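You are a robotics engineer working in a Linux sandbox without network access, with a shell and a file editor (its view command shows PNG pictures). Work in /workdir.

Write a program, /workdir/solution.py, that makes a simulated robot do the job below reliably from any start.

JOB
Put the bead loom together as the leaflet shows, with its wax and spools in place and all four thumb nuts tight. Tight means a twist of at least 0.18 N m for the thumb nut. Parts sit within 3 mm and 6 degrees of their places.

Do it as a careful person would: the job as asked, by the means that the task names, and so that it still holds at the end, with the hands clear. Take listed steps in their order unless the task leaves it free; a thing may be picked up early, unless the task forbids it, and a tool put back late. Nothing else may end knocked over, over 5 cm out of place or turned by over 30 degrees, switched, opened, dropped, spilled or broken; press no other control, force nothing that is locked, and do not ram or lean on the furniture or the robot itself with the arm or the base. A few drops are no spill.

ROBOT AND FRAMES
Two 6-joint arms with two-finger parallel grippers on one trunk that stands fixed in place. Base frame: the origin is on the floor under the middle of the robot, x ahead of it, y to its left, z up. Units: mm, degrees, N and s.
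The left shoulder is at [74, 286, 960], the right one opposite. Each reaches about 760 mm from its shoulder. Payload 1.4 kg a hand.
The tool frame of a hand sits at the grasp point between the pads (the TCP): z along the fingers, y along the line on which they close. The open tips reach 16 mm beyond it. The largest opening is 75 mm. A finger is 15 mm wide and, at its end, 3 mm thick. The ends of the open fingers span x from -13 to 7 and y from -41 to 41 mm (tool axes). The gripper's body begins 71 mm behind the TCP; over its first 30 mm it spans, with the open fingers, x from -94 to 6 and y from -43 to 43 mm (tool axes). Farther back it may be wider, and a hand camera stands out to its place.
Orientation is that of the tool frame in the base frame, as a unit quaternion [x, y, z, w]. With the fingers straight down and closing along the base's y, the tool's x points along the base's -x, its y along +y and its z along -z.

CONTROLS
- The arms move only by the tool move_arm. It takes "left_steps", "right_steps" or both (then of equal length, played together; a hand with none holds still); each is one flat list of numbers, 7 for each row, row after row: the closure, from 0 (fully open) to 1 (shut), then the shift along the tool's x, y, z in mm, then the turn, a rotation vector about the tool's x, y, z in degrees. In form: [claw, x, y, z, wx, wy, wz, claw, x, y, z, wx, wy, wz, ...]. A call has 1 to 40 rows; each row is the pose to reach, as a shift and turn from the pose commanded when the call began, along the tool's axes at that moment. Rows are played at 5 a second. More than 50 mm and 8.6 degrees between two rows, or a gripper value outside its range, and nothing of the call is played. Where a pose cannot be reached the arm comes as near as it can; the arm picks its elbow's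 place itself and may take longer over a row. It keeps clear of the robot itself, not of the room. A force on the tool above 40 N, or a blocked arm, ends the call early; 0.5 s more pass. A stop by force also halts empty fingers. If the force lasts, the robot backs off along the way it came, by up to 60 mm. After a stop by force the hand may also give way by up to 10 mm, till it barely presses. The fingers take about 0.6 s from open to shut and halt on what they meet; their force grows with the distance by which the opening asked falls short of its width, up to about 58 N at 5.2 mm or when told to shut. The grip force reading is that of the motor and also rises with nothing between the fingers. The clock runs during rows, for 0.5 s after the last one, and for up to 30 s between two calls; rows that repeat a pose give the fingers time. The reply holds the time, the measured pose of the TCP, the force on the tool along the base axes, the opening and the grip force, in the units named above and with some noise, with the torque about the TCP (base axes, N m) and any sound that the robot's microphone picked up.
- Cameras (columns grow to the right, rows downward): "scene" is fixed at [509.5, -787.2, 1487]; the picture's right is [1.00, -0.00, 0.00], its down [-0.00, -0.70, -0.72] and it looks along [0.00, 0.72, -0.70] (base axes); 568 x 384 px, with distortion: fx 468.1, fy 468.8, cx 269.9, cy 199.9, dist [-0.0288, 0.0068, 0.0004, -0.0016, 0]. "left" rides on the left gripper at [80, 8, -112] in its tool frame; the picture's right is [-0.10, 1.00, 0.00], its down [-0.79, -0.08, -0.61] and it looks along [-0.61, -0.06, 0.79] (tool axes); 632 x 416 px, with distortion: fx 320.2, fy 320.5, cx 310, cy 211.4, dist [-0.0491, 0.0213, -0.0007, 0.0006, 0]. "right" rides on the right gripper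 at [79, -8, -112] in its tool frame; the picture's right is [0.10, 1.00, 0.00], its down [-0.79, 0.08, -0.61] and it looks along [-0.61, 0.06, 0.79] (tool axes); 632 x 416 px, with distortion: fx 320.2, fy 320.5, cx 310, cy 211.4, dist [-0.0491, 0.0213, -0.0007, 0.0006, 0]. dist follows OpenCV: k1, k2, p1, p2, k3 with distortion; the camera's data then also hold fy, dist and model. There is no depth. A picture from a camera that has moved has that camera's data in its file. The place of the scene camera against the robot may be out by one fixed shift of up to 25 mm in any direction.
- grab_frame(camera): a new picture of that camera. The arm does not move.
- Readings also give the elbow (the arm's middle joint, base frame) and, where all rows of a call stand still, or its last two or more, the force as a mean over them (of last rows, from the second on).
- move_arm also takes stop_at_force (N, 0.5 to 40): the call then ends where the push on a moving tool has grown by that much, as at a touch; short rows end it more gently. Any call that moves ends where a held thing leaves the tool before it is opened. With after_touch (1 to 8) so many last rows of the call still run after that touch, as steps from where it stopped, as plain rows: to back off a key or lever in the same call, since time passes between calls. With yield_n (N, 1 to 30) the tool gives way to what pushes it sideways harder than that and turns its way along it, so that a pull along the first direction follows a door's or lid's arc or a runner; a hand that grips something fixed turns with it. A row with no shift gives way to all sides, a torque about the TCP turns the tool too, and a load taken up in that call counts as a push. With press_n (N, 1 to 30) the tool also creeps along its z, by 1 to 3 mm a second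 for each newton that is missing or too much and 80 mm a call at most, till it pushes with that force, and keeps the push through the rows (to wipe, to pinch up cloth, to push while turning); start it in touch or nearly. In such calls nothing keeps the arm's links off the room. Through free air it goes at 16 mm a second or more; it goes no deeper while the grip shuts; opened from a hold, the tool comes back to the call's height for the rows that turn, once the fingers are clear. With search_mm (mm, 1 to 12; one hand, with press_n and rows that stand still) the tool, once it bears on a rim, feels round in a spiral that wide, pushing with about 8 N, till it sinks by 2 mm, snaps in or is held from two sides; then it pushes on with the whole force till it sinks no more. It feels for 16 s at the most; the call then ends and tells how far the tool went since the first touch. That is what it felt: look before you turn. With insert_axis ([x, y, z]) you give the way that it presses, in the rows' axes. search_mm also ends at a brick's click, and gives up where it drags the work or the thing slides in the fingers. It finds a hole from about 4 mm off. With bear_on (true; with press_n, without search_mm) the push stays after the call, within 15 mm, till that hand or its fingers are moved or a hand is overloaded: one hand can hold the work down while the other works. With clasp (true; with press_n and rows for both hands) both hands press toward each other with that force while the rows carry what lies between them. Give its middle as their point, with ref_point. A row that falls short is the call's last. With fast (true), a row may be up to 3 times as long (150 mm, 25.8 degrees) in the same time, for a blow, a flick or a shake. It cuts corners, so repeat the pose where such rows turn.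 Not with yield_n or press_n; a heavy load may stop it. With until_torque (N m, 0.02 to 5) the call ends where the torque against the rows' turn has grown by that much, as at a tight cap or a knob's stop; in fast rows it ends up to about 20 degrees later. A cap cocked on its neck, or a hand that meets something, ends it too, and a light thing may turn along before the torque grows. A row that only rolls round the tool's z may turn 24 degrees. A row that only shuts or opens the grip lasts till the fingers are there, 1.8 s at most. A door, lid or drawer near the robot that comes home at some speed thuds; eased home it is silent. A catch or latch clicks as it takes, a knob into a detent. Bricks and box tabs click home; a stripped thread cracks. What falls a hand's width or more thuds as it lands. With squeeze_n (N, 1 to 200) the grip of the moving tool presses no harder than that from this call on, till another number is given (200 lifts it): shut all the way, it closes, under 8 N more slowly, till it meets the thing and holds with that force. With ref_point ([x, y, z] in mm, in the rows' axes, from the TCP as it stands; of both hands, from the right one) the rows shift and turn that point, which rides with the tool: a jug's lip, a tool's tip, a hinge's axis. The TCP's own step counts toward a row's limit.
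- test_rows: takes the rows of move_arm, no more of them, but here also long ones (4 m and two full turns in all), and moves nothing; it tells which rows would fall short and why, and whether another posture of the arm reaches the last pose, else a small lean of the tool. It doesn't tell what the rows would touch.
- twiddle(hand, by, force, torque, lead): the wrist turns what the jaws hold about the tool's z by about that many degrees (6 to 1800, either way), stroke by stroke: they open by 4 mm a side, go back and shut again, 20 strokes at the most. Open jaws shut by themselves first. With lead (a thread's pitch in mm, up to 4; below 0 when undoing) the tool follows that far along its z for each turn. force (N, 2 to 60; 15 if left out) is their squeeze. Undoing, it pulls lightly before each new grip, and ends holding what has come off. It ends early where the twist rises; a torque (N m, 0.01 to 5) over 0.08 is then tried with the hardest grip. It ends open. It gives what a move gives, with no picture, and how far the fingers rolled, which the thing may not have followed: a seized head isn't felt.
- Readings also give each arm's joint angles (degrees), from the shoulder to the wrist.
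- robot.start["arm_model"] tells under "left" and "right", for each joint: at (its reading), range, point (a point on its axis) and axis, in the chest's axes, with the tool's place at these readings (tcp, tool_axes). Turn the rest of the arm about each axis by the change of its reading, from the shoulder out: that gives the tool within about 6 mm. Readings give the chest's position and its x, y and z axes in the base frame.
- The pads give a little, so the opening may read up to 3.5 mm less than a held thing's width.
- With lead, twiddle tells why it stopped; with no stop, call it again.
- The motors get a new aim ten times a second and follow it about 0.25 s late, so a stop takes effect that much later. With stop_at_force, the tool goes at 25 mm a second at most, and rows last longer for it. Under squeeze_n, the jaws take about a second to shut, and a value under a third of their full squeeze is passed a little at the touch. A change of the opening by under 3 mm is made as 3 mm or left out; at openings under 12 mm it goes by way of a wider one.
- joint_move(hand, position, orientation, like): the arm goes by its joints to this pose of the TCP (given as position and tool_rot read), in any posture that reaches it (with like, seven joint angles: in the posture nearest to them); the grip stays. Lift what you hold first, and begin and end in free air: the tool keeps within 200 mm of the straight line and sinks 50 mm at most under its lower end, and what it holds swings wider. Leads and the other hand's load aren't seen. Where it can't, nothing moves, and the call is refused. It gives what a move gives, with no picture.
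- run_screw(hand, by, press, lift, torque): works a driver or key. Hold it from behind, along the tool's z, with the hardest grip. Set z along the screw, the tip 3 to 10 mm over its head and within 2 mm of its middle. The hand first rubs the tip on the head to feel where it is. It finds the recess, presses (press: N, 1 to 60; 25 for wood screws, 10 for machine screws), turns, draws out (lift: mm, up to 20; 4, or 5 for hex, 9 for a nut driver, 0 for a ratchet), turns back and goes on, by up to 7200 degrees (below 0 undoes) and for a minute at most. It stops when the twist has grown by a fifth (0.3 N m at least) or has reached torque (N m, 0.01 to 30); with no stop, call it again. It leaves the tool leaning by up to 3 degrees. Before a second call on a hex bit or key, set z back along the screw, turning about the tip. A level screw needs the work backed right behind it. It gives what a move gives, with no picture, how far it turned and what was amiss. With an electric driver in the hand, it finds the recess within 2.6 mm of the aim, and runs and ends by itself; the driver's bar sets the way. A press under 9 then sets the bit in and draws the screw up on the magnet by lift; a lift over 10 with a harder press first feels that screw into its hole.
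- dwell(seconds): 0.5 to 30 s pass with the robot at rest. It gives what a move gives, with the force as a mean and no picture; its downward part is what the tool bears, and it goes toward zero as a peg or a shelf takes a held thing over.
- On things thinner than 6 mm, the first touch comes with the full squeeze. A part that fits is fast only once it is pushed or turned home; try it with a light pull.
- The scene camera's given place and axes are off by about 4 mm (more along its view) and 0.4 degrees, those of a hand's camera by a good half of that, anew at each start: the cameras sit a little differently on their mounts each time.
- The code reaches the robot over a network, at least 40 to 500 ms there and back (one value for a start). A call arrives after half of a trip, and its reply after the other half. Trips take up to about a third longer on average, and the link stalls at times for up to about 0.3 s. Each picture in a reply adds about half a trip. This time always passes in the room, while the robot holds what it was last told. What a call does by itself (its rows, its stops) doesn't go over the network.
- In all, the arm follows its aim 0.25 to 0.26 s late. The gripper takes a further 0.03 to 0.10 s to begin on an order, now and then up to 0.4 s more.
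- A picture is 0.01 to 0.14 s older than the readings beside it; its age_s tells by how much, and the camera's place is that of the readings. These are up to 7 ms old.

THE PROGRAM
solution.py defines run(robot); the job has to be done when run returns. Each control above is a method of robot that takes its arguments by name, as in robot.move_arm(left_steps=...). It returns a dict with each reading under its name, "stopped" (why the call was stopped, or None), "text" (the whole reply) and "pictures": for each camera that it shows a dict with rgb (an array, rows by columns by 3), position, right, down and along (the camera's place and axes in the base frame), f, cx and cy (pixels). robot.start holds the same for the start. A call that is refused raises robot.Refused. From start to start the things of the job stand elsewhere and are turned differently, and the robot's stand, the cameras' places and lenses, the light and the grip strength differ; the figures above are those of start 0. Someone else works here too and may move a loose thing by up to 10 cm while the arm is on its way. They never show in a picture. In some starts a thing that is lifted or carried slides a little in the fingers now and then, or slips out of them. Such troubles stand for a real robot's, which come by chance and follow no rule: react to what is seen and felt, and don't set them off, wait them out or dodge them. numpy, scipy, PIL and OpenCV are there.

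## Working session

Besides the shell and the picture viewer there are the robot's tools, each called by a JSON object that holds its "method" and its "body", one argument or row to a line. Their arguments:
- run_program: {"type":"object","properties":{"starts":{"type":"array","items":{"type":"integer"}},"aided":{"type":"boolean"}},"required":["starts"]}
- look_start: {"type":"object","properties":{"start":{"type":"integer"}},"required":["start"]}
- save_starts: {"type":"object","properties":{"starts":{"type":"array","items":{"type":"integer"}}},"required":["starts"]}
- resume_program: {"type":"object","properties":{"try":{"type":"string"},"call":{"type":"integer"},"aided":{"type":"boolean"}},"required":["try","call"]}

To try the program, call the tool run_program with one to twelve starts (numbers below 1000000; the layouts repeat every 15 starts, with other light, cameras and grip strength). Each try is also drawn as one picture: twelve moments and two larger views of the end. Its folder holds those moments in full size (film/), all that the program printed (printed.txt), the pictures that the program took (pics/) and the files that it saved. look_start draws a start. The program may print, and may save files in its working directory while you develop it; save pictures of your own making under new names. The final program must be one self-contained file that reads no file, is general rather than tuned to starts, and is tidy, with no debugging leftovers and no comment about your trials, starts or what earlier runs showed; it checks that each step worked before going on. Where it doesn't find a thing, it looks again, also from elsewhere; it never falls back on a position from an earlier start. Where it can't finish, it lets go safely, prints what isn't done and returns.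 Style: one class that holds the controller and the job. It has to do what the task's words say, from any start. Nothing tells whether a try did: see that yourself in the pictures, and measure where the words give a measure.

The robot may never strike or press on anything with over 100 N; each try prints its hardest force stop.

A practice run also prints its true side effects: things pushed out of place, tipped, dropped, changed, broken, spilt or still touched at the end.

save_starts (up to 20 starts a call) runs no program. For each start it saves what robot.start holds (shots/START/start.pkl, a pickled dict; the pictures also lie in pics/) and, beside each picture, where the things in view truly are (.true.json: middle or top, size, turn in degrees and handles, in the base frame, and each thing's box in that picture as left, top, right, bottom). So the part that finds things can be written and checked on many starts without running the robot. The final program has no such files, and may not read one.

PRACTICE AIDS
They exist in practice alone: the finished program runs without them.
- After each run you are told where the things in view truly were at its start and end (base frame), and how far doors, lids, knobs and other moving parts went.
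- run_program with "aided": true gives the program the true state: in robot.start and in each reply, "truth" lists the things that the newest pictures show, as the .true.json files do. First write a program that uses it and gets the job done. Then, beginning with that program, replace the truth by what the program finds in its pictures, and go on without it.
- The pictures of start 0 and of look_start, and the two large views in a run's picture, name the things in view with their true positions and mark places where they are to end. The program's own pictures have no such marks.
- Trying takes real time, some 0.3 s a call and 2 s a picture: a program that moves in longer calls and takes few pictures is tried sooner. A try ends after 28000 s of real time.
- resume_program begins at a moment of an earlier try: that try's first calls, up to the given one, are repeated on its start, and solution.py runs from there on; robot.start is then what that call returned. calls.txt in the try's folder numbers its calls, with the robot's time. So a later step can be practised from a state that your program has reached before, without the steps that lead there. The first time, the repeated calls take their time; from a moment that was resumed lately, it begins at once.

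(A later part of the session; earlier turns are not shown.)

```bash
cd /workdir; sed -n 1,290p src/60_motion.py
```

```text
# ---------------------------------------------------------------------------------------- robot

STEPS = ("wax", "spool", "side", "roller", "comb", "nut")
ON_TABLE = [kind for kind in COUNTS if kind != "roller"]
SQUEEZE = dict(wax=18.0, spool=22.0, side=50.0, roller=35.0, comb=40.0, nut=30.0)
NUT_SQUEEZE, SEATED_TORQUE, TIGHT_TORQUE, LAST_STROKE = 46.0, 0.24, 0.26, 56.0
# A dying shake of the joints, which leaves each in the middle of its friction.
SHAKE = np.outer([1, -0.8, 0.6, -0.45, 0.3, -0.15, 0], [0.5, 0.5, -0.6, 1, 1, 1])
# Where to try next when a part doesn't find its way in: along the pads and across them.
WANDER = ((0, 0), (0, 0), (-2.5, 0), (2.5, 0), (0, 2), (0, -2), (-5, 0), (5, 0))


class Setback(Exception):
    """A step didn't go as planned; it may be tried again."""


class Deadlock(Exception):
    """Trying again is of no use."""


class LoomBuilder:
    """Holds the controller and the job."""

    def __init__(self, robot):
        self.robot, self.reply = robot, robot.start
        self.world = new_world(robot.start)
        self.aims = dict(self.world.read)
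        self.openings = dict.fromkeys(HANDS, FULL_OPENING)
        self.searches = dict.fromkeys(COUNTS, 0)
        self.errand = (None, None)

    # ------------------------------------------------------------------------------------ moving

    def play(self, hand, aims, openings=None, **options):
        """Moves through poses as the arm reads them; tells whether it came through without a stop."""
        aims = np.array(aims).reshape(-1, 4, 4)
        openings = np.broadcast_to(self.openings[hand] if openings is None else openings, len(aims))
        while len(aims):
            rows = np.c_[1 - openings / FULL_OPENING, untwist(inverse(self.aims[hand]) @ aims)][:40]
            count = np.argmax(np.append(np.linalg.norm(rows[:, 4:], axis=1) > 165, True))
            self.reply = self.robot.move_arm(**{hand + "_steps": rows[:count].ravel().tolist()}, **options)
            note_readings(self.world, self.reply)
            self.aims[hand], self.openings[hand] = aims[count - 1], openings[count - 1]
            if self.reply["stopped"] or "out of reach" in self.reply["text"]:
                self.aims[hand] = self.world.read[hand]
                return False
            aims, openings = aims[count:], openings[count:]
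        return True

    def grip(self, hand, opening, **options):
        self.play(hand, [self.aims[hand]] * 2, opening, **options)

    def grips(self, hand, part):
        """Tells whether the fingers stand as far apart as when they hold the part."""
        return abs(self.world.opening[hand] + 1 - hold_on(part.model)[0]) < 4.5

    def held(self, hand):
        return next((part for part in self.world.parts if part.known and part.parent == hand), None)

    def travel(self, hand, goal, opening=None, past=()):
        """Takes the tool through free air to a true pose, past what stands about and any further solids."""
        world, load, self.errand = self.world, self.held(hand), (hand, goal)
        opening = self.openings[hand] if opening is None else opening
        points = hand_points(max(opening, world.opening[hand]))
        if load:
            points = np.vstack([points, carry(inverse(where(world, hand)) @ where(world, load), part_points(load.model))])
        corners = route(world, hand, height_maps(world, extra=past), points, self.aims[hand], reading_for(world, hand, goal))
        if corners is None:
            raise Setback("there is no clear way for the hand")
        legs = [joint_path(world.arms[hand], leg, 26.0 if load else 42.0, 8.0) for leg in zip(corners, corners[1:])]
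        if not self.play(hand, np.concatenate([np.concatenate([leg, leg[-1:]]) for leg in legs])[:-1], opening):
            raise Setback("the arm was stopped on its way")

    def slide(self, hand, goal, step=12.0, shake=0.0):
        """Takes the tool straight to a true pose, and shakes it there if asked."""
        arm, self.errand = self.world.arms[hand], (hand, goal)
        aims = blend(self.aims[hand], reading_for(self.world, hand, goal), step)
        if shake:
            aims = np.concatenate([aims, forward(arm, joints_for(arm, aims[-1])[0] + shake * SHAKE)[0]])
        if not self.play(hand, aims):
            raise Setback("the arm was stopped")

    def settle(self, hand, goal):
        """Brings the tool to rest at a true pose in free air; what it then lacks is made up for from here on."""
        for _ in range(3):
            self.slide(hand, goal, shake=1.0)
            miss = untwist(inverse(self.aims[hand]) @ self.world.read[hand])
            if np.linalg.norm(miss[:3]) > 4 and self.reply[hand + "_contact_force"][2] > 5:
                raise Setback("the hand bears on something")
            self.aims[hand] = self.aims[hand] @ twist(0.7 * miss)
            if np.linalg.norm(miss[:3]) < 3.5 and np.linalg.norm(miss[3:]) < 1.2:
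                return

    def reach(self, hand, goal, leeway=1.5):
        """Takes the tool straight down to a true pose among the parts; where friction holds it off, it comes down anew."""
        self.slide(hand, goal, 8.0)
        for allowed in (leeway, 2.8, 3.5):
            miss = goal[:3, 3] - where(self.world, hand)[:3, 3]
            if np.linalg.norm(miss) > allowed:
                self.play(hand, shift(np.clip(0.85 * miss, -6, 6) + np.outer([6, 6, 0], Z)) @ self.aims[hand])

    def above(self, hand, goal, height):
        """The pose that far over the goal, or as far as the arm can."""
        raised = shift(np.linspace(0, height, 12)[:, None] * Z) @ goal
        slack = slack_at(self.world, hand, raised)
        fine = (slack > 1.5) & (np.minimum.accumulate(slack) > min(slack[0], 0) - 4)
        return raised[np.flatnonzero(fine).max(initial=0)]

    def stance(self, hand, swivel, radius, height, lean):
        """A pose in free air, swivelled outwards from straight ahead as far as walls allow; it leans more if the wrist needs that."""
        world, yaws = self.world, (swivel - np.arange(0, 60, 5.0)) * (1 if hand == "left" else -1)
        tools = standing(*world.arms[hand].base[:2], yaws, height)[:, None] @ shift(radius * X) @ pointing(0, lean + np.arange(0, 30, 2.0))
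        tools = tools[:, np.argmax(slack_at(world, hand, tools[0]) > 3)]
        return tools[np.argmax(room(height_maps(world), tools, hand_points(FULL_OPENING)))]

    def park(self, hand, past=()):
        goal = self.stance(hand, 45, 250, 1000, 0)
        if np.linalg.norm(goal[:3, 3] - where(self.world, hand)[:3, 3]) > 40:
            self.travel(hand, goal, past=past)

    def make_way_for(self, hand):
        self.park(other_hand(hand))

    # ------------------------------------------------------------------------------------ seeing

    def look(self, camera, kinds=(), picture=None):
        """Takes a picture, follows the known parts in it and looks for missed ones and those of the given kinds."""
        world = self.world
        view = prepare(world, picture or self.robot.grab_frame(camera=camera)["pictures"][camera], camera)
        if camera in world.unmounted and not self.held(camera) and fit_fingers(world, view, camera):
            world.unmounted.remove(camera)
        follow_parts(world, view)
        kinds = {*kinds, *(part.kind for part in world.parts if part.known and part.parent is None and part.fit and part.misses)}
        kinds = [kind for kind in kinds if camera != "scene" or not SHAPES[kind].round]
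        discover(world, view, kinds)
        for part in world.parts:
            if part.kind in kinds and part.kind in STEPS and part.misses and not part.known:
                recheck(world, view, part)
        map_table(world, view)
        return view

    def glance(self, hand, swivel, radius, height, kinds):
        self.make_way_for(hand)
        self.travel(hand, self.stance(hand, swivel, radius, height, -4), SHUT)
        self.look(hand, kinds)

    def look_over(self, kinds):
        """Looks at the whole table, with the arms out of the way."""
        for hand in HANDS:
            self.park(hand)
        self.look("scene", kinds)

    def survey(self):
        """Looks for the parts from over the table."""
        world = self.world
        for hand, swivels in (("left", (-45, -15, 20)), ("right", (-40, 0, 35))):
            for swivel in swivels:
                with suppress(Setback):
                    self.glance(hand, swivel, 290, 975, ON_TABLE)
        self.look_over(ON_TABLE)
        for kind in ("bed", "rest"):
            self.search(kind, lambda: getattr(world, kind).known)
        with suppress(Setback):
            self.search("nut", lambda: all(part.known for part in world.parts if part.kind == "nut"))
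        for roller, slot in zip([part for part in world.parts if part.kind == "roller"], REST_SLOTS):
            set_part(world, roller, world.rest, slot, [3, 0.7, 0.5, 0, 0.3, 0.5])

    def look_at(self, hand, point, roll, kinds, distance=310.0, lean=-12.0):
        """Looks at a point, which shows beside the fingers in the picture; the hand leans more if the arm needs that."""
        world, arm = self.world, self.world.arms[hand]
        aim = world.mounts[hand][:3, 3] + distance * unit(np.array([-0.35, 0.0, 1.0]))
        yaw = np.degrees(np.arctan2(*(point - arm.base)[1::-1]))
        tools = shift(point) @ pointing(yaw, np.arange(lean, 46, 2.0), roll) @ shift(-aim)
        tools = tools[(slack_at(world, hand, tools) > 6) & (room(height_maps(world), tools, hand_points(SHUT)) == len(MARGINS))]
        if not len(tools):
            raise Setback("the hand can't get there to look")
        self.make_way_for(hand)
        self.travel(hand, tools[0], SHUT)
        self.look(hand, kinds)

    def search(self, kind, found):
        """Looks for a kind of part from one place after another, first where one was lost."""
        if found():
            return
        world, roll = self.world, (0, 50, -50)[self.searches[kind] % 3]
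        lost = [where(world, part)[:2, 3] for part in world.parts if part.kind == kind and not part.known and part.misses]
        spots = [np.array([x, y]) for x in (300.0, 470.0, 640.0) for y in (-90, 90, -270, 270, -450, 450, -630, 630)]
        spots = [spot for spot in spots if np.count_nonzero(np.abs(GROUND[world.bare][:, :2] - spot).max(axis=1) < 90) > 12]
        if lost:
            spots = lost + sorted(spots, key=lambda spot: np.linalg.norm(spot - lost[0]))
        for number, spot in enumerate(spots):
            empty = [hand for hand in HANDS if not self.held(hand)]
            for hand in sorted(empty, key=lambda hand: np.linalg.norm(world.arms[hand].base[:2] - spot))[:2 if number < 5 else 1]:
                with suppress(Setback):
                    self.look_at(hand, np.append(spot, TABLE), roll, [kind])
                if found():
                    return
        self.searches[kind] += 1
        self.look_over([kind])
        if not found():
            for part in world.parts:
                part.dropped |= part.kind == kind and not part.known
            raise (Setback if self.searches[kind] < 3 else Deadlock)(f"a {kind} can't be found")

    def confirm_bed(self):
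        """Tells whether the last picture showed the bed where it should be; if not, finds it anew."""
        bed = self.world.bed
        if not bed.fit or bed.fit.count < 80 or bed.fit.support > 0.36:
            return True
        lose(self.world, bed)
        self.look_over(["bed"])
        self.search("bed", lambda: bed.known)
        return False

    def watch_load(self, move):
        """Makes sure that the part is still in the hand, and measures how it sits there."""
        if not self.grips(move.hand, move.part):
            let_fall(self.world, move.part)
            raise Setback(f"the {move.part.kind} isn't in the hand")
        self.look(move.hand)

    # --------------------------------------------------------------------------- taking and placing

    def approach(self, move):
        """Brings the fingers down to the part, looking twice on the way; returns the pose that they were to take."""
        world, hand, part = self.world, move.hand, move.part
        planned, clear = where(world, part) @ move.take, max(part.model.body[3], 14.0)
        self.make_way_for(hand)
        self.travel(hand, self.above(hand, planned, clear + 45), move.opening)
        for height in (clear + 8, None):
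            loosen(world, part, on_table(2.0, 0.1 if part.model.round else 1.5))
            self.look(hand, [part.kind] if part.parent is None else [])
            if part.misses:
                lose(world, part)
                raise Setback(f"the {part.kind} isn't where it was")
            goal = where(world, part) @ move.take
            change = untwist(inverse(planned) @ goal)
            if np.linalg.norm(change[:3]) > 15 or np.linalg.norm(change[3:]) > 8:
                raise Setback(f"the {part.kind} stands elsewhere")
            if height:
                self.settle(hand, self.above(hand, goal, height))
        self.reach(hand, goal)
        return goal

    def drag(self, move):
        """Draws the part along the table and looks where it has got to."""
        world, hand, part = self.world, move.hand, move.part
        self.approach(move)
        lose(world, part, move.place)
        self.slide(hand, move.place @ move.take, 7.0)
        self.slide(hand, self.above(hand, move.place @ move.take, 50))
        self.search(part.kind, lambda: part.known)

    def seize(self, move, goal):
        """Shuts the fingers, which were to be at the goal, on the part."""
        world, hand, part = self.world, move.hand, move.part
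        miss = untwist(inverse(where(world, hand)) @ goal) * [1, 0, 1, 0, 1, 0]
        self.grip(hand, 0.0, squeeze_n=SQUEEZE[part.kind])
        askew = abs(move.take[0, 1]) if part.kind == "comb" else 0.0
        set_part(world, part, hand, twist(miss) @ inverse(move.grip), [1.0 + 10 * askew, 0.5, 1.0, 1.5, 1.0, 1.0])
        part.dropped = False

    def take(self, move):
        """Grips the part and lifts it clear."""
        self.seize(move, self.approach(move))
        self.lift(move.hand, move.part)
        self.watch_load(move)

    def lift(self, hand, part):
        """Raises a gripped part; one that reaches under the arms' platform is first drawn out sideways."""
        tool = where(self.world, hand)
        covered = PLATFORM_TOP[:, 0].max() + 12 - carry(where(self.world, part), part.model.corners)[:, 0].min()
        if covered > 0:
            across = tool[:3, 1] * [1, 1, 0] / tool[0, 1] if abs(tool[0, 1]) > 0.6 else X
            self.slide(hand, shift(18 * Z) @ tool, 6.0)
            tool = shift(covered * across) @ tool
            self.slide(hand, shift(18 * Z) @ tool, 8.0)
        self.slide(hand, self.above(hand, tool, max(part.model.body[3], 14.0) + 30), 10.0)

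    def tool_for(self, move, height=0.0):
        """The tool's pose that holds the part, as it now sits in the hand, this far over its place."""
        world = self.world
        tools = alike_tools(move.part.model, inverse(where(world, move.hand)) @ where(world, move.part))
        tool = tools[np.argmax(np.einsum("nij,ij->n", tools[:, :3, :3], move.put[:3, :3]))]
        return shift(height * Z) @ where(world, move.parent) @ move.place @ tool

    def departure(self, move):
        return departure(move.part.model, where(self.world, move.part), where(self.world, move.parent) @ move.place)
```

```bash
cd /workdir; sed -n 290,560p src/60_motion.py
```

```text
        return departure(move.part.model, where(self.world, move.part), where(self.world, move.parent) @ move.place)

    def check_hold(self, move):
        """Makes sure that the hand can still set the part in its place, however it has slid in the fingers."""
        world, tool = self.world, self.tool_for(move)
        slid = untwist(inverse(where(world, move.parent) @ move.place @ move.put) @ tool)
        if np.abs(slid).max() > 5 and np.isinf(effort(world, move.hand, height_maps(world), tool, hand_points(move.width + 7), 20)):
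            raise Setback(f"the {move.part.kind} has slid too far in the fingers")

    def bring(self, move):
        """Carries the part over its place and lowers it all the way; where it stands on a rim, tries again a little aside."""
        entry = ENTRY[move.part.kind] if move.parent else 0.0
        closing = unit((move.place @ move.put)[:3, 1] * [1, 1, 0])
        for along, across in WANDER:
            aim = changed(move, place=shift(along * np.cross(closing, Z) + across * closing) @ move.place)
            if self.hover(aim, entry):
                if self.lower(aim, entry) or move.parent is None:
                    return
                self.slide(move.hand, self.above(move.hand, where(self.world, move.hand), entry + 20 - self.departure(aim)[1]), 6.0)
        raise Setback(f"the {move.part.kind} doesn't go into its place")

    def hover(self, move, entry):
        """Brings the part to rest just over its way in; tells whether the bed stood where it was believed to."""
        world, hand = self.world, move.hand
        self.check_hold(move)
        high = self.above(hand, self.tool_for(move), entry + 28)
        if np.linalg.norm((high - where(world, hand))[:2, 3]) > 15:
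            self.travel(hand, high)
        loosen(world, world.bed, on_table(1.0, 0.3))
        self.watch_load(move)
        if not self.confirm_bed() or np.linalg.norm((self.tool_for(move) - high)[:2, 3]) > 25:
            return False
        for _ in range(3):
            self.check_hold(move)
            self.settle(hand, self.above(hand, self.tool_for(move), entry + 12))
            self.watch_load(move)
            if self.departure(move)[0] < 2.5:
                break
        return True

    def lower(self, move, entry):
        """Lets the part down under a light push, steering and shaking it in; tells whether it came home."""
        world, trim, lowest, stalls = self.world, np.zeros(3), np.inf, 0
        while True:
            miss = (where(world, move.part) - where(world, move.parent) @ move.place)[:3, 3]
            height, aside, entered = miss[2], miss * [1, 1, 0], miss[2] < entry - 3
            lowest, stalls = (height, 0) if height < lowest - 1.5 else (lowest, stalls + 1)
            if height < 1.2 or (stalls > 1 and height < np.clip(entry / 2, 3, 4)):
                return True
            if stalls > (7 if entered else 2):
                return False
            if not entered or (stalls and np.linalg.norm(aside) > 1.5):
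                trim = np.clip(trim - 0.7 * aside, -6, 6)
            level = max(height - (15 if entered else 7.5 + stalls / 2), -4.5 - stalls)
            self.slide(move.hand, shift(trim) @ self.tool_for(move, level), 3.5, 0.8 + stalls / 8 if stalls else 0.0)
            if stalls % 2:
                loosen(world, world.bed, on_table(0.5, 0.2))
                self.watch_load(move)

    def release(self, move):
        """Lets go, backs off and checks that the part sits where it should."""
        world, hand, part = self.world, move.hand, move.part
        self.grip(hand, move.width + 9)
        hand_over(world, part, move.parent)
        loosen(world, part, [1, 1, 1, 2, 2, 1])
        loosen(world, world.bed, on_table(1.0, 0.5))
        self.slide(hand, self.above(hand, where(world, hand), max(part.model.body[3], 14.0) + 25), 12.0)
        if part.model.fall:
            let_fall(world, part)
        self.look(hand)
        if move.parent is None:
            return
        for roll in (0, 60, -60):
            sideways, upwards, angle = self.departure(move)
            if part.seen and sideways < 6 and upwards < 3 and angle < 6:
                return fit_in(world, part, move.place)
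            loosen(world, part, [1.5, 1.5, 1.5, 3, 3, 2])
            with suppress(Setback):
                self.look_at(hand, where(world, part)[:3, 3], roll, [])
        hand_over(world, part, None)
        raise Setback(f"the {part.kind} doesn't sit in its place")

    def set_aside(self, hand):
        """Puts what the hand holds on a free spot of the table."""
        move = plan_set_down(self.world, hand, self.held(hand))
        if not np.isfinite(move.cost):
            raise Setback(f"there is no free spot for the {self.held(hand).kind}")
        self.bring(move)
        self.release(move)

    def pass_on(self, giver):
        """Holds a fallen part out in the air, and takes it by its top with the other hand."""
        def solids():
            return [carry(where(world, giver), hull) for hull in hand_hulls(world.opening[giver])]

        world, part, taker = self.world, self.held(giver), other_hand(giver)
        move = plan_pass(world, giver, part)
        if not np.isfinite(move.cost):
            raise Setback(f"the {part.kind} can't be passed on")
        self.travel(giver, move.place @ inverse(where(world, part)) @ where(world, giver))
        self.watch_load(changed(move, hand=giver))
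        self.travel(taker, where(world, part) @ move.take @ shift(-RUN_UP * Z), move.opening,
                    solids() + [carry(where(world, part), part.model.corners)])
        for back in (65, 32, 0):
            self.look(taker)
            if not part.seen:
                raise Setback(f"the {part.kind} can't be seen in the other hand")
            goal = where(world, part) @ move.take @ shift(-back * Z)
            (self.settle if back else self.reach)(taker, goal)
        part.model = SHAPES[part.kind]
        self.seize(move, goal)
        self.grip(giver, min(world.opening[giver] + 24, FULL_OPENING))
        self.slide(giver, where(world, giver) @ shift(-RUN_UP / 2 * Z))
        self.slide(taker, goal @ shift(-RUN_UP * Z))
        self.watch_load(move)
        self.park(taker, solids())
        self.park(giver)

    def carry_out(self, move):
        """Drags or carries a part as planned; one that has fallen is set down the right way up, or nearer to that."""
        part = move.part
        if not np.isfinite(move.cost):
            lose(self.world, part)
            raise Setback(f"a {part.kind} can't be reached")
        if move.grip is None:
            return self.drag(move)
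        self.take(move)
        if not part.model.fall:
            self.bring(move)
            return self.release(move)
        if not SHAPES[part.kind].round:
            self.pass_on(move.hand)
        self.set_aside(part.parent)

    def recover(self):
        """After a setback: raises the hands and empties them."""
        world = self.world
        for hand in HANDS:
            load = self.held(hand)
            if load and not self.grips(hand, load):
                let_fall(world, load)
            if not self.held(hand) and self.openings[hand] == 0:
                self.grip(hand, min(world.opening[hand] + 12, FULL_OPENING))
            tool = where(world, hand)
            if tool[2, 3] < TABLE + 150:
                self.settle(hand, self.above(hand, tool, TABLE + 160 - tool[2, 3]))
            if self.held(hand):
                self.set_aside(hand)

    # ---------------------------------------------------------------------------------- thumb nuts

    def stroke(self, hand, nut, tools, squeeze, last):
        """Grips a nut, turns it along the tool poses and swings the open fingers back.

        A running stroke ends where the twist rises; a last stroke goes on while the fingers slip.
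        Tells whether the nut resisted.
        """
        world = self.world
        loosen(world, world.bed, on_table(0.7, 0.4))
        loosen(world, nut, [0, 0, 0.3, 0, 0, 0])
        self.look(hand)
        tools = shift(-1.5 * Z) @ where(world, nut) @ (tools[:int(LAST_STROKE / STROKE_STEP) + 1] if last else tools)
        self.reach(hand, tools[0], 2.8)
        self.grip(hand, 0.0, squeeze_n=squeeze)
        rows, resisted = reading_for(world, hand, shift(-Z) @ tools[:0:-2 if last else -4][::-1]), False
        if self.grips(hand, nut):
            through = self.play(hand, rows) if last else self.play(hand, rows, until_torque=SEATED_TORQUE, fast=True)
            resisted = through and self.reply[hand + "_wrist_torque"][2] > TIGHT_TORQUE if last else not through
        done = np.argmax(np.einsum("nij,ij->n", tools[:, :3, :3], where(world, hand)[:3, :3]))
        resisted = resisted and self.grips(hand, nut)
        nut.turned += done * STROKE_STEP * self.grips(hand, nut)
        nut.base[2, 3] = seats("nut")[0][2, 3] - min(nut.turned / 360 * NUT_PITCH, NUT_TRAVEL)
        back = reading_for(world, hand, shift(6 * Z) @ tools[:done + 1:6][::-1])
        if not self.play(hand, [self.aims[hand], *back], NUT_OPENING, fast=True):
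            raise Setback("the hand was stopped at a nut")
        return resisted

    def tighten(self, nut):
        """Runs a nut down its stud and draws it tight; both the count of its turns and the twist have to show that."""
        world, full = self.world, 360 * NUT_TRAVEL / NUT_PITCH
        seat = standing(*nut.base[:2, 3], 0, seats("nut")[0][2, 3] - NUT_TRAVEL)
        plan = strokes_for(world, height_maps(world, [nut]), where(world, world.bed) @ seat)
        hand, span, resisted = plan.hand, (len(plan.tools) - 1) * STROKE_STEP, 0
        if span < 36:
            raise Setback("a nut can't be reached for turning")
        self.make_way_for(hand)
        self.travel(hand, self.above(hand, where(world, nut) @ plan.tools[0], 30), NUT_OPENING)
        self.look(hand)
        if not self.confirm_bed():
            raise Setback("the bed stands elsewhere")
        self.settle(hand, self.above(hand, where(world, nut) @ plan.tools[0], 14))
        for number in range(10 + int(1.2 * max(full - nut.turned, 0) / span)):
            overdue = nut.turned > full + 200
            last = resisted > 0 or (overdue and number % 2 == 1)
            resisted = resisted + 1 if self.stroke(hand, nut, plan.tools, 200.0 if overdue else NUT_SQUEEZE, last) else 0
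            if last and resisted and (nut.turned > full + 20 or resisted > 3):
                fit_in(world, nut, seat)
                return self.slide(hand, self.above(hand, where(world, hand), 30))
        raise Setback("a nut doesn't come tight")

    # ------------------------------------------------------------------------------------ the job

    def advance(self, kind):
        """Does the next thing for this step of the leaflet; tells whether there was any."""
        world = self.world
        parts = [part for part in world.parts if part.kind == kind]
        slack = [part for part in parts if part.parent is world.bed]
        sought = [part for part in parts if part.dropped and not part.known] or parts
        fallen = [part for part in parts if part.known and part.model.fall]
        if not world.bed.known:
            self.search("bed", lambda: world.bed.known)
        elif slack:
            self.tighten(slack[0])
        elif sought and not any(part.known for part in sought):
            self.search(kind, lambda: any(part.known for part in sought))
        elif parts:
            self.carry_out(plan_pick(world, fallen[0]) if fallen else (kind == "side" and plan_clearing(world)) or plan_move(world, kind))
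        else:
            return False
        return True

    def persist(self, action, patience):
        """Repeats an action till it has nothing more to do, or has gone wrong too often."""
        setbacks, troubled = 0, False
        while True:
            try:
                if troubled:
                    self.recover()
                troubled = False
                if not action():
                    return
            except (Setback, self.robot.Refused) as setback:
                setbacks, troubled = setbacks + 1, True
                print(f"Setback: {setback}.")
                self.world.mishaps.append(self.errand)
                if setbacks > patience:
                    raise

    def undone(self):
        """What is still missing from the loom."""
        world = self.world
        missing = [f"{len(free_seats(world, kind))} x {kind} not in place" for kind in STEPS if free_seats(world, kind)]
        slack = sum(part.kind == "nut" for part in world.parts)
        return missing + [f"{slack} x nut not tight"] * (slack > 0)

    def build(self):
        for camera in ("scene", *HANDS):
            self.look(camera, ON_TABLE, self.robot.start["pictures"][camera])
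        try:
            self.persist(self.survey, 3)
            for kind in STEPS:
                self.persist(lambda: self.advance(kind), 4 + 2 * COUNTS[kind])
        except (Setback, Deadlock, self.robot.Refused) as setback:
            print(f"Giving up: {setback}.")
        for action in (self.recover, lambda: self.park("left"), lambda: self.park("right")):
            try:
                action()
            except (Setback, self.robot.Refused) as setback:
                print(f"While withdrawing: {setback}.")
        print("Not done: " + "; ".join(self.undone()) + "." if self.undone() else "The loom is assembled.")


def run(robot):
    LoomBuilder(robot).build()
```

```bash
cd /workdir; cp -r src /tmp/src_bak_c10; cat dev/trace.py dev/drops.py dev/build.sh dev/ed.py; ls runs | tail -30
```

```text
import functools, os
SHOW=dict(take=0,bring=0,release=0,lower=1,tighten=0,recover=0,set_aside=0,search=None,survey=0,glance=None)
def _sup(b): return ' '.join(f'{p.kind[:3]}{p.fit.support*100:.0f}{"" if p.seen else "!"}' for p in b.world.parts if p.fit and p.known)
def _truth(b,part):
    P=where(b.world,part)[:3,3]; T=b.robot.things(part.kind)
    return min(T,key=lambda t:np.linalg.norm(np.array(t[0][:2])-P[:2])) if T else None
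def _n(b): return len(b.robot.log)-1+getattr(b,'n0',0)
def _rel(b,m):
    if m.place is None or not hasattr(m,"parent"): return ""
    T=inverse(where(b.world,m.parent)@m.place)@where(b.world,m.part); k=m.part.kind
    return f'{T[:3,3].round(1)} a{b.departure(m)[2]:.1f}'
_last={}
def TRACE(*a):
    if a[0]=='load': _last['load']=a[1:]
    elif a[0]=='align' and a[2]>max(a[1]+.08,.42): print('        align %.2f -> %.2f'%a[1:3],a[3].round(1),a[4])
class Traced(LoomBuilder):
    skip_turning=False; stop_after=None
    def say(s,*a): print(f'[{_n(s)} {s.robot.clock:.0f}s]',*a,flush=True)
    def checkpoint(s,name):
        pickle.dump({k:v for k,v in vars(s).items() if k not in('robot','reply')}|{'n0':_n(s)},open(f'ck_{_n(s)}.pkl','wb')); s.say('CHECKPOINT',name)
    patience=None
    def persist(s,action,patience): return super().persist(action,patience if s.patience is None else s.patience)
    def search(s,kind,found):
        if found(): return
        s.say('SEARCH',kind,s.robot.things(kind))
        try: super().search(kind,found)
        finally: s.say('  searched',[(p.model.fall,where(s.world,p)[:3,3].round().tolist(),round(float(heading(where(s.world,p)))),p.fit and round(p.fit.support,2)) for p in s.world.parts if p.kind==kind and p.known],s.robot.things(kind))
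    def set_aside(s,hand):
        s.say('SET ASIDE',hand); super().set_aside(hand)
    def pass_on(s,giver):
        s.passing=s.held(giver); m=plan_pass(s.world,giver,s.passing); s.say('PASS ON cost %.1f'%m.cost,m.place[:3,3].round(),(m.place@m.take)[:3,2].round(1),'grip',m.grip[:3,3].round(),'lean %.0f'%tilt(m.grip))
        try: super().pass_on(giver)
        finally: s.say('  passed',_truth(s,s.passing)); s.passing=None
    def survey(s):
        if hasattr(s,'n0'): return
        super().survey(); s.say('SURVEY',[(p.kind,*where(s.world,p)[:2,3].round().astype(int).tolist()) for p in s.world.parts if p.known],'unknown',[p.kind for p in s.world.parts if not p.known])
    def advance(s,kind):
        if s.stop_after and STEPS.index(kind)>STEPS.index(s.stop_after): return False
        if free_seats(s.world,kind) or kind=='nut': s.checkpoint(kind)
        return super().advance(kind)
    def look(s,camera,kinds=(),picture=None):
        if picture is not None and hasattr(s,'n0'): return
        v=super().look(camera,kinds,picture)
        if not hasattr(s.robot,'beliefs'): s.robot.beliefs={}
        s.robot.beliefs[len(s.robot.log)-1]=(camera,camera_pose(s.world,camera),[((p.kind,p.model.fall) if p.model.fall else p.kind,where(s.world,p),p.seen,p.fit.support if p.fit else None) for p in s.world.parts if p.known])
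        p=getattr(s,'passing',None)
        if p: s.say('    pass look',camera,p.seen,p.fit and (round(p.fit.support,2),p.fit.count),untwist(where(s.world,p)@getattr(p.model,'lie',np.eye(4))).round(1),_truth(s,p))
        return v
    def take(s,m):
        y=m.take[:3,1]
        s.say(f'TAKE {m.part.kind}{m.part.model.fall or ""} {m.hand} cost {m.cost:.1f} lean {tilt(m.grip):.0f} grip {m.grip[:3,3].round()} askew {"" if m.part.model.round else np.degrees(np.arcsin(y[[0,2]])).round()} at {where(s.world,m.part)[:3,3].round()} -> {"seat" if m.parent else "SPOT"} {"" if m.place is None else m.place[:2,3].round()} true',_truth(s,m.part))
        super().take(m); s.say('  taken, width',s.world.opening[m.hand],_truth(s,m.part))
    def drag(s,m):
        s.say(f'DRAG {m.hand} cost {m.cost:.1f} lean {tilt(m.take):.0f} at {where(s.world,m.part)[:3,3].round()} -> {m.place[:2,3].round()} joints',joints_for(s.world.arms[m.hand],where(s.world,m.part)@m.take)[0].round(),'true',_truth(s,m.part))
        super().drag(m); s.say('  dragged to',where(s.world,m.part)[:3,3].round(),heading(where(s.world,m.part)).round(),_truth(s,m.part))
    def reach(s,hand,goal,*a):
        n=_n(s); super().reach(hand,goal,*a)
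        s.say('  reached in',_n(s)-n,_sup(s),'err',(where(s.world,hand)[:3,3]-goal[:3,3]).round(1),'elbow %.0f'%joints_for(s.world.arms[hand],s.world.read[hand])[0][2])
    def watch_load(s,m):
        super().watch_load(m); p=m.part
        s.say('    load',' '.join(f'{b:.2f}/{c}'+'*'*(a==_last['load'][1]) for a,b,c in _last['load'][0]) if p.fit else None,'' if p.seen else 'UNSEEN','in hand',untwist(m.grip@p.base@twist(s.world.mean[p.slot])).round(1) if hasattr(m,'grip') else '','rel',_rel(s,m),'bed',f'{s.world.bed.fit.support:.2f}' if s.world.bed.fit else None,_truth(s,p))
    def settle(s,hand,goal):
        n=_n(s); super().settle(hand,goal)
        if _n(s)-n>1: s.say('      settled in',_n(s)-n,'F',s.reply[hand+'_contact_force'])
    def slide(s,hand,goal,step=12.0,shake=0.0):
        super().slide(hand,goal,step,shake)
        m=getattr(s,'lowering',None)
        if m: s.say('      down shake',shake,_rel(s,m),'F',s.reply[hand+'_contact_force'],_truth(s,m.part))
    def lower(s,m,e):
        s.lowering=m
        try: r=super().lower(m,e)
        finally: s.lowering=None
        if not r: s.say('  LOWER FAILED')
        return r
    def release(s,m):
        try: super().release(m)
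        finally: s.say('  released',_sup(s),_truth(s,m.part),'bed',s.robot.things('bed'))
    def tighten(s,nut):
        s.say('TIGHTEN',_truth(s,nut)); s.turning=nut; y0=_truth(s,nut)
        try:
            super().tighten(nut)
            if s.skipped:
                w=s.world; nut.base=nut.base@shift(5*Z); w.bed.model=SHAPES['bed']
                for p in w.fitted: w.bed.model=joined(w.bed.model,p.model,p.base)
        finally:
            s.turning=0; s.look('scene'); y1=_truth(s,nut)
            s.say('  tightened',nut.turned,y1,'PAST SEAT',wrap(y0[1]-y1[1]) if y0 else None,'bed',s.robot.things('bed'))
    def stroke(s,hand,nut,tools,squeeze,last):
        nut.strokes=getattr(nut,'strokes',0)+1
        s.skipped=s.skip_turning and (len(tools)>52 or hasattr(s,"drops"))
        if s.skipped and nut.strokes>1: nut.turned=2300; return True
        return super().stroke(hand,nut,tools,squeeze,last)
    def play(s,hand,aims,openings=None,**o):
        r=super().play(hand,aims,openings,**o)
        if getattr(s,'turning',0) and s.openings[hand]==0 and 'squeeze_n' not in o: s.say(f'    stroke {hand} rows {len(aims)} {"run" if o else "LAST"} free {r} T',s.reply[hand+'_wrist_torque'],'F',s.reply[hand+'_contact_force'],'w',s.world.opening[hand],'z %.1f'%where(s.world,s.turning)[2,3],s.turning.turned,_truth(s,s.turning),s.robot.things('bed'))
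        return r
def start_traced(robot,checkpoint=None,**flags):
    if checkpoint:
        b=Traced.__new__(Traced); vars(b).update(pickle.load(open(checkpoint,'rb'))); b.robot=robot; b.reply=robot.start; print('RESUMED',b.n0)
        w=b.world; robot.start=dict(robot.start,pictures=dict.fromkeys(['scene',*HANDS],1))
        if not hasattr(w,'first_read'): w.first_read=dict(w.read); w.bare=np.pad(w.bare,((0,20),(20,20)))
        if not hasattr(w,'mishaps'): w.mishaps=[]
        if not hasattr(w,'fitted'):
            w.fitted=[]
            for p in w.parts: p.turned=0.0
        if not hasattr(b,'errand'): b.errand=(None,None)
        for p in w.parts+w.fitted:
            f=getattr(p.model,'fall',0); p.model=[m for m in FALLEN[p.kind] if m.fall==f][0] if f else SHAPES[p.kind]
            if not hasattr(p,'dropped'): p.dropped=bool(p.misses and not p.known)
        w.parts+=w.fitted; w.fitted=[]
        for p in list(w.parts):
            if p.parent is w.bed: fit_in(w,p,p.base)
    else: b=Traced(robot)
    vars(b).update(flags); return b

class Dropping(Traced):
    drops={}; drop_row=None; bringing=False; extra=True; budget=14
    def bring(s,m):
        s.bringing=m.parent is not None
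        try: super().bring(m)
        finally: s.bringing=False
    def travel(s,hand,goal,opening=None,past=()):
        load=s.held(hand)
        if load and s.bringing and s.drops.get(load.kind,0)>0:
            s.drops[load.kind]-=1; s.drop_row=int(np.random.default_rng(int(abs(goal[0,3])*1000)).integers(1,12))
        super().travel(hand,goal,opening,past)
    def play(s,hand,aims,openings=None,**o):
        if not s.drop_row: return super().play(hand,aims,openings,**o)
        k=min(s.drop_row,len(aims)-1); s.drop_row=None; aims=np.concatenate([aims,aims[-1:],aims[-1:]])[:k+3]; p=s.held(hand)
        super().play(hand,aims,np.r_[[0.0]*k,[s.world.opening[hand]+10]*3]); super().play(hand,[aims[-1]]*5,0.0)
        at=where(s.world,p)[:3,3].round(); s.robot.grab_frame(camera='scene')
        s.say('DROPPED',p.kind,'row',k,'at',at,'in bed',carry(inverse(where(s.world,s.world.bed)),at).round(),'->',_truth(s,p)); return False
    def search(s,kind,found):
        if found(): return
        super().search(kind,found)
        for p in s.world.parts:
            if s.extra and p.kind==kind and p.dropped and p.known and p.parent is None and kind in('nut','comb','wax'):
                at=where(s.world,p)[:3,3]; hand=min(HANDS,key=lambda h:np.linalg.norm(s.world.arms[h].base-at))
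                for d in (310,220):
                    with suppress(Setback): s.look_at(hand,at,0,[],d,14); s.say('  EXTRA',kind,d,p.model.fall,_truth(s,p))
    def advance(s,kind):
        s.spent=getattr(s,'spent',{}); s.spent[kind]=s.spent.get(kind,0)+1
        try:
            if s.spent[kind]>s.budget+3*COUNTS[kind]+(20 if kind=='nut' else 0): raise Deadlock('budget')
            if s.searches[kind]: raise Deadlock('not found')
            return super().advance(kind)
        except Deadlock as e:
            s.say('NOTE ABANDONED',kind,e,s.robot.things(kind))
            if kind in('side','comb'): raise
            return False
def main(robot):
    b=Dropping(robot); b.skip_turning=True; b.patience=30; b.drops=dict(wax=2,spool=2,side=2,roller=2,comb=2,nut=4); b.build()
#!/bin/bash
# build.sh probe.py : sources + spy + probe -> solution.py
cd /workdir; cat src/*.py dev/wrap.py "$@" > solution.py; python3 -m py_compile solution.py && python3 dev/smoke.py | tail -4
def sub(f,a,b):
    f='/workdir/'+f; s=open(f).read(); assert s.count(a)==1,(f,a,s.count(a)); open(f,'w').write(s.replace(a,b))
def between(f,a,b,new):
    f='/workdir/'+f; s=open(f).read(); i=s.index(a); j=s.index(b,i+1); open(f,'w').write(s[:i]+new+s[j:])
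G,S,M,F,P,O,T='src/10_geometry.py','src/20_shapes.py','src/30_matching.py','src/40_filter.py','src/50_planning.py','src/60_motion.py','dev/trace.py'
030_start13
031_start20
031_start25
031_start28
031_start31
031_start32
031_start33
031_start34
031_start35
032_start30
033_start30
034_start30
035_start30
036_start17
037_start17
038_start17
039_start17
040_start17
041_start36
041_start37
041_start38
041_start39
041_start40
041_start41
042_start36
042_start37
042_start38
042_start39
042_start40
042_start41
```

```bash
cd /workdir; cat dev/lg.py dev/brief.sh dev/wrap.py; cd dev; python3 lg.py 042_start37 150 160 | cut -c1-420
```

```text
"""lg.py run a b : calls a..b"""
from show import *
d,log,bel,n0=load_run(sys.argv[1])
for i in range(int(sys.argv[2])-n0,int(sys.argv[3])-n0+1):
    name,k,r=log[i]
    if name!='move_arm': print(i+n0,name,k); continue
    h='left' if 'left_steps' in k else 'right'; rows=np.array(k[h+'_steps']).reshape(-1,7)
    T=pose(Rotation.from_quat(r[h+'_tool_rot']).as_matrix(),r[h+'_position'])
    print(i+n0,f"{r['clock']:.1f}",h[0],len(rows),rows[-1].round(1),{a:b for a,b in k.items() if 'steps' not in a},'pos',r[h+'_position'],'tilt %.0f'%tilt(T),'w',r[h+'_grip_width'],'gf',r[h+'_grasp_force'],'F',r[h+'_contact_force'],'J',np.delete(np.array(r[h+'_joint angles']),2).round(),r['stopped'] or '')
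#!/bin/bash
# brief.sh RUN : the main lines of a trace
grep -E "SEARCH|searched|PASS|passed|SET AS|DROP|TAKE|DRAG|dragged|released|Setback|Giving|FAILED|SURVEY|tightened|move_arm|While|Not done|assembled|real time|UNSEEN|Error|line " /workdir/runs/$1/trace.txt | cut -c1-${2:-190}


import pickle, time, traceback
np.set_printoptions(linewidth=200, suppress=True, precision=2)
KIND={'loom bed':'bed','thread wax':'wax','warp spool':'spool','loom side':'side','warp roller':'roller','comb bar':'comb','thumb nut':'nut','roller rest':'rest','leaflet':'leaflet'}
class Spy:
    def __init__(s, robot):
        s.robot=robot; s.start=robot.start; s.Refused=robot.Refused; s.log=[('start',{},robot.start)]; s.truth=robot.start.get('truth'); s.clock=0
    def __getattr__(s, name):
        f=getattr(s.robot,name)
        def call(**k):
            r=f(**k); s.log.append((name,k,r)); s.truth=r.get('truth') or s.truth; s.clock=r.get('clock',s.clock)
            n=note(r)
            if name!='grab_frame' and (n or r.get('stopped')): print(f'      [{len(s.log)-1}] {name}',r.get('stopped'),n)
            return r
        return call
    def things(s,kind): return [(t['centre'],t['yaw'],t['tilt']) for t in s.truth or [] if KIND.get(t['name'])==kind]
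def note(r):
    return [l for l in r['text'].split('\n') if l.strip() and not l.startswith(('left_','right_','chest','clock')) and 'joints allow' not in l]
def run(robot):
    spy=Spy(robot); spy.beliefs={}; T0=time.time()
    import sys,re; out=sys.stdout; sys.stdout=open('trace.txt','w')
    try: main(spy)
    except Exception: traceback.print_exc(file=sys.stdout)
    finally:
        sys.stdout.close(); sys.stdout=out
        for l in open('trace.txt'):
            if re.search('Setback|Giving|FAILED|move_arm|While|Not done|assembled|Error|line |NOTE',l) and 'torque grew' not in l: print(l.strip()[:150])
        for name,k,r in spy.log[1:]:
            for p in (r.get('pictures') or {}).values(): p['rgb']=cv2.imencode('.png',np.asarray(p['rgb']))[1]
        data=pickle.dumps((spy.log,vars(spy).get('beliefs')))
        for i in range(0,len(data),30000000): open('log.pkl'+('.%d'%(i//30000000) if i else ''),'wb').write(data[i:i+30000000])
        print('real time %.0f cpu %.0f'%(time.time()-T0,time.process_time()))
150 grab_frame {'camera': 'right'}
151 308.9 r 11 [ 0.4 -0.7  0.1 36.9  0.2  0.  -0.2] {} pos [310.4, -255.5, 821.6] tilt 1 w 45.0 gf 0.0 F [-1.1, -0.3, 0.1] J [ 14.  15. 126.  38.  89. -31.] 
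152 grab_frame {'camera': 'right'}
153 311.5 r 6 [ 0.4  1.4 -0.5 47.7  0.1  0.1  0.1] {} pos [311.6, -255.0, 775.6] tilt 1 w 45.0 gf 0.1 F [0.4, -0.7, 3.8] J [ 15.  22. 130.  27.  89. -31.] 
154 312.8 r 3 [ 0.4  1.5  0.1  1.4  0.  -0.   0. ] {} pos [310.4, -256.4, 774.2] tilt 1 w 45.0 gf 0.0 F [0.2, 0.1, 2.1] J [ 14.  22. 130.  26.  89. -31.] 
155 315.3 r 2 [ 1.  0.  0.  0.  0. -0.  0.] {'squeeze_n': 22.0} pos [308.5, -257.2, 772.9] tilt 1 w 25.8 gf 17.7 F [0.1, 1.0, -0.2] J [ 14.  22. 131.  26.  89. -31.] 
156 317.8 r 7 [  1.   -0.4   0.2 -70.   -0.    0.    0. ] {} pos [307.2, -257.1, 841.7] tilt 1 w 13.8 gf 0.1 F [-2.4, -1.8, -1.8] J [ 14.  11. 125.  43.  89. -31.] stopped in row 7 (right hand): the held thing left the tool; the commanded pose is now the measured one
157 319.1 r 2 [0.7 0.  0.  0.  0.  0.  0. ] {} pos [307.0, -257.5, 841.7] tilt 1 w 25.8 gf 0.0 F [-0.3, -0.7, 0.5] J [ 14.  11. 125.  43.  89. -31.] 
158 322.2 r 12 [  0.7  -0.4  -0.4 -57.2  -0.2   0.1   0.1] {} pos [306.5, -257.8, 898.3] tilt 1 w 25.8 gf 0.1 F [0.2, 0.8, 0.5] J [ 14.   6. 117.  56.  89. -31.] 
159 324.3 r 6 [  0.9 -21.4  -2.7 -20.4  -3.5  11.7  38.9] {} pos [323.6, -245.3, 919.0] tilt 11 w 8.2 gf 0.1 F [-4.2, -0.5, -1.9] J [10. 20. 97. 73. 89.  4.] 
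160 grab_frame {'camera': 'right'}
```

```bash
cd /workdir; grep -n "" runs/042_start37/trace.txt | sed -n 1,90p | cut -c1-230
```

```text
1:        align 0.45 -> 0.65 [ 3.4 -0.9  0.1 -0.1  0.2 -0.1] 572
2:[16 30s] SURVEY [('bed', 456, 33), ('leaflet', 730, 96), ('rest', 386, 290), ('side', 599, -16), ('side', 643, 335), ('comb', 614, -244), ('comb', 565, -344), ('roller', 383, 260), ('roller', 389, 320), ('spool', 318, -131), ('s
3:[16 30s] CHECKPOINT wax
4:[16 30s] TAKE wax right cost 1.1 lean 20 grip [-6.  0. 26.] askew  at [ 412. -186.  740.] -> seat [0. 0.] true ([411.0, -185.0, 750.0], 174.0, 0)
5:[22 40s]   reached in 2 bed67 sid73 sid67 com75 spo80 wax71 nut67 err [ 0.1 -0.8  0.3] elbow 123
6:[25 45s]     load 0.74/121* 0.74/120 0.74/119  in hand [ 0.2 -0.1 -0.1 -0.4 -0.2  0. ] rel [208.9 -83.4  25.9] a0.6 bed 0.67 ([409.0, -187.0, 794.0], 175.0, 1)
7:[25 45s]   taken, width 31.0 ([409.0, -187.0, 794.0], 175.0, 1)
8:[28 52s] DROPPED wax row 1 at [ 432. -180.  838.] in bed [205. -61.  98.] -> ([429.0, -179.0, 756.0], 109.0, 90)
9:Setback: the arm was stopped on its way.
10:[30 56s] CHECKPOINT wax
11:[30 56s] SEARCH wax [([429.0, -179.0, 756.0], 109.0, 90)]
12:[32 58s]   searched [(90, [430.0, -180.0, 740.0], 18, np.float64(0.71))] [([429.0, -179.0, 756.0], 109.0, 90)]
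13:[34 62s]   EXTRA wax 310 90 ([429.0, -179.0, 756.0], 109.0, 90)
14:[36 64s]   EXTRA wax 220 90 ([429.0, -179.0, 756.0], 109.0, 90)
15:[36 64s] CHECKPOINT wax
16:[36 64s] TAKE wax90 right cost 6.8 lean 20 grip [-0.  0. 27.] askew [0. 0.] at [ 430. -180.  740.] -> SPOT  true ([429.0, -179.0, 756.0], 109.0, 90)
17:[42 74s]   reached in 2 bed65 com78 com81 spo72 wax61 nut59 err [1.  0.4 0.6] elbow 54
18:[45 78s]     load 0.71/83 0.73/83* 0.74/83  in hand [-1.7 -0.   3.8  0.1  0.5 -0. ] rel  bed 0.66 ([429.0, -179.0, 795.0], 109.0, 90)
19:[45 78s]   taken, width 31.2 ([429.0, -179.0, 795.0], 109.0, 90)
20:[45 78s] SET ASIDE right
21:[47 84s]     load 0.64/82 0.70/85* 0.70/83  in hand  rel [27.1  1.2  8.2] a2.4 bed 0.72 ([413.0, -183.0, 784.0], -11.0, 160)
22:[49 87s]     load 0.65/21 0.72/23* 0.73/24  in hand  rel [10.4 -1.4  7.1] a3.4 bed 0.74 ([409.0, -183.0, 766.0], -11.0, 162)
23:[51 91s]     load 0.62/61* 0.64/62 0.58/69  in hand  rel [11.1  0.6  4.7] a0.7 bed 0.76 ([413.0, -183.0, 766.0], -10.0, 158)
24:[52 93s]       down shake 0.0 [6.8 0.9 3. ] a0.4 F [0.0, 0.7, 0.6] ([413.0, -184.0, 762.0], -11.0, 159)
25:[53 94s]       down shake 0.0 [2.6 1.4 0.8] a0.3 F [0.2, 1.6, 1.9] ([414.0, -184.0, 757.0], -11.0, 159)
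26:[54 95s]       down shake 0.0 [0.2 1.1 0.1] a0.5 F [-2.3, -3.6, 2.2] ([414.0, -184.0, 755.0], -11.0, 159)
27:[57 98s]   released bed77 sid71 com74 com76 spo70 nut65 ([414.0, -183.0, 750.0], -10.0, 180) bed [([454.0, 33.0, 784.0], 100.0, 0)]
28:[57 98s] CHECKPOINT wax
29:[57 98s] SEARCH wax [([414.0, -183.0, 750.0], -10.0, 180)]
30:[59 103s]   searched [(0, [415.0, -185.0, 740.0], 0, np.float64(0.71))] [([414.0, -183.0, 750.0], -10.0, 180)]
31:[61 106s]   EXTRA wax 310 0 ([414.0, -183.0, 750.0], -10.0, 180)
32:[63 109s]   EXTRA wax 220 0 ([414.0, -183.0, 750.0], -10.0, 180)
33:[63 109s] CHECKPOINT wax
34:[63 109s] TAKE wax right cost 1.2 lean 20 grip [-6.  0. 26.] askew  at [ 415. -185.  740.] -> seat [0. 0.] true ([414.0, -183.0, 750.0], -10.0, 180)
35:[69 118s]   reached in 2 bed66 sid73 sid68 com74 spo79 wax66 nut65 err [1.1 0.2 1.4] elbow 121
36:[72 122s]     load 0.73/122* 0.73/121 0.73/121  in hand [-0.8 -0.1 -0.8  0.1 -0.6 -0. ] rel [206.2 -81.1  27. ] a0.4 bed 0.66 ([412.0, -183.0, 795.0], -10.0, 179)
37:[72 122s]   taken, width 31.0 ([412.0, -183.0, 795.0], -10.0, 179)
38:      [73] move_arm None ['heard: thud']
39:[75 131s] DROPPED wax row 10 at [473.  22. 863.] in bed [ 13.  16. 123.] -> ([503.0, -19.0, 774.0], -45.0, 90)
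40:Setback: the arm was stopped on its way.
41:[77 135s] CHECKPOINT wax
42:[77 135s] SEARCH wax [([503.0, -19.0, 774.0], -45.0, 90)]
43:[148 301s]   searched [] [([503.0, -19.0, 774.0], -45.0, 90)]
44:Setback: a wax can't be found.
45:[148 301s] NOTE ABANDONED wax not found [([503.0, -19.0, 774.0], -45.0, 90)]
46:[148 301s] CHECKPOINT spool
47:[148 301s] TAKE spool right cost 1.2 lean 0 grip [-3.  0. 35.] askew  at [ 313. -260.  740.] -> seat [49.  0.] true ([314.0, -256.0, 760.0], -179.0, 0)
48:[154 313s]   reached in 2 bed59 res83 com81 com74 spo56 nut62 err [ 0.1 -0.3  0.3] elbow 130
49:      [156] move_arm stopped in row 7 (right hand): the held thing left the tool; the commanded pose is now the measured one ['stopped in row 7 (right hand): the held thing left the tool; the commanded pose is now the measured 
50:Setback: the arm was stopped.
51:      [157] move_arm None ['heard: thud, thud, thud']
52:[158 322s] CHECKPOINT spool
53:[158 322s] SEARCH spool [([328.0, -591.0, 13.0], -132.0, 90), ([317.0, -130.0, 760.0], 138.0, 0)]
54:        align 0.39 -> 0.51 [1.1 0.3 2.  0.3 0.  0. ] 77
55:[223 506s]   searched [(0, [317.0, -133.0, 739.0], 0, np.float64(0.79))] [([317.0, -130.0, 760.0], 138.0, 0)]
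56:Setback: a spool can't be found.
57:[223 506s] NOTE ABANDONED spool not found [([317.0, -130.0, 760.0], 138.0, 0)]
58:[223 506s] CHECKPOINT side
59:[223 506s] TAKE side right cost 3.5 lean 38 grip [-29.   0.  38.] askew [-0. -8.] at [598. -18. 740.] -> seat [  0. -50.] true ([598.0, -15.0, 763.0], 84.0, 0)
60:[229 519s]   reached in 2 bed56 res79 sid77 sid57 rol56 rol59 err [ 1.6 -1.6  1.2] elbow 54
61:[232 524s]     load 0.68/342* 0.68/343 0.69/344  in hand [ 0.8 -0.   0.9 -0.3  0.8  0.5] rel [ 73.7 181.   44.6] a15.6 bed 0.55 ([593.0, -17.0, 825.0], 85.0, 7)
62:[232 524s]   taken, width 17.6 ([593.0, -17.0, 825.0], 85.0, 7)
63:[235 530s] DROPPED side row 4 at [460.  25. 904.] in bed [  6.   4. 164.] -> ([569.0, 5.0, 749.0], 95.0, 90)
64:Setback: the arm was stopped on its way.
65:[236 531s] CHECKPOINT side
66:[236 531s] SEARCH side [([642.0, 334.0, 763.0], -90.0, 0), ([569.0, 5.0, 749.0], 95.0, 90)]
67:[261 604s]   searched [(90, [569.0, 3.0, 740.0], 95, np.float64(0.79)), (0, [642.0, 332.0, 740.0], -90, np.float64(0.74))] [([642.0, 334.0, 763.0], -90.0, 0), ([569.0, 5.0, 749.0], 95.0, 90)]
68:[261 604s] CHECKPOINT side
69:[261 604s] TAKE side90 left cost 5.8 lean 38 grip [55. -0. 19.] askew [-0.  0.] at [569.   3. 740.] -> SPOT  true ([569.0, 5.0, 749.0], 95.0, 90)
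70:[265 615s]       settled in 2 F [3.9, -0.3, 1.4]
71:[268 618s]   reached in 2 bed65 sid73 com74 com63 spo57 err [1.3 0.2 1.4] elbow 54
72:[271 622s]     load 0.67/380* 0.69/374 0.67/377  in hand [-0.8  0.3 -0.8 -0.2 -0.2 -0.6] rel  bed 0.64 ([565.0, 8.0, 781.0], 95.0, 92)
73:[271 622s]   taken, width 45.6 ([565.0, 8.0, 781.0], 95.0, 92)
74:[271 622s] PASS ON cost 3.1 [341. -70. 961.] [ 0.2  0.6 -0.7] grip [-29.   0.  39.] lean 32
75:        align 0.51 -> 0.68 [-2.   2.4 -1.4 -0.5  0.2  0.1] 98
76:[273 629s]     pass look left True (np.float64(0.69), 363) [327.6 -51.6 923.2  23.3   3.8  52.2] ([333.0, -58.0, 942.0], 52.0, 23)
77:[273 629s]     load 0.69/363* 0.69/366 0.69/366  in hand [ 24.4  -0.3  13.    9.5  -0.1 179.1] rel  bed 0.73 ([333.0, -58.0, 942.0], 52.0, 23)
78:[275 633s]     pass look right True (np.float64(0.67), 181) [327.3 -52.2 921.8  23.2   3.7  52.2] ([333.0, -58.0, 942.0], 52.0, 23)
79:[277 637s]     pass look right True (np.float64(0.71), 297) [327.2 -52.3 921.4  22.7   3.5  52.2] ([333.0, -58.0, 942.0], 52.0, 23)
80:[279 641s]     pass look right True (np.float64(0.69), 332) [327.  -52.4 921.2  22.5   3.4  52.2] ([333.0, -58.0, 942.0], 52.0, 23)
81:[281 645s]   reached in 2 bed61 res76 sid69 sid63 rol55 rol52 nut56 nut68 err [-0.8  0.5 -0.4] elbow 121
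82:[286 653s]     pass look right True (np.float64(0.72), 261) [ 309.6 -130.3  992.9   22.3    5.1   51.9] ([316.0, -134.0, 1013.0], 52.0, 22)
83:[286 653s]     load 0.72/261* 0.72/260 0.72/260  in hand [0.2 0.1 1.  0.1 0.4 0.2] rel  bed 0.65 ([316.0, -134.0, 1013.0], 52.0, 22)
84:[289 664s]   passed ([282.0, -449.0, 969.0], -34.0, 33)
85:[289 664s] SET ASIDE right
86:      [290] move_arm stopped in row 10 (right hand): the held thing left the tool; the commanded pose is now the measured one ['stopped in row 10 (right hand): the held thing left the tool; the commanded pose is now the measure
87:Setback: the arm was stopped on its way.
88:[292 672s] CHECKPOINT side
89:[292 672s] SEARCH side [([642.0, 334.0, 763.0], -90.0, 0), ([327.0, -414.0, 763.0], -85.0, 0)]
90:[294 676s]   searched [(0, [325.0, -418.0, 740.0], -85, np.float64(0.62)), (0, [642.0, 332.0, 740.0], -90, None)] [([642.0, 334.0, 763.0], -90.0, 0), ([327.0, -414.0, 763.0], -85.0, 0)]
```

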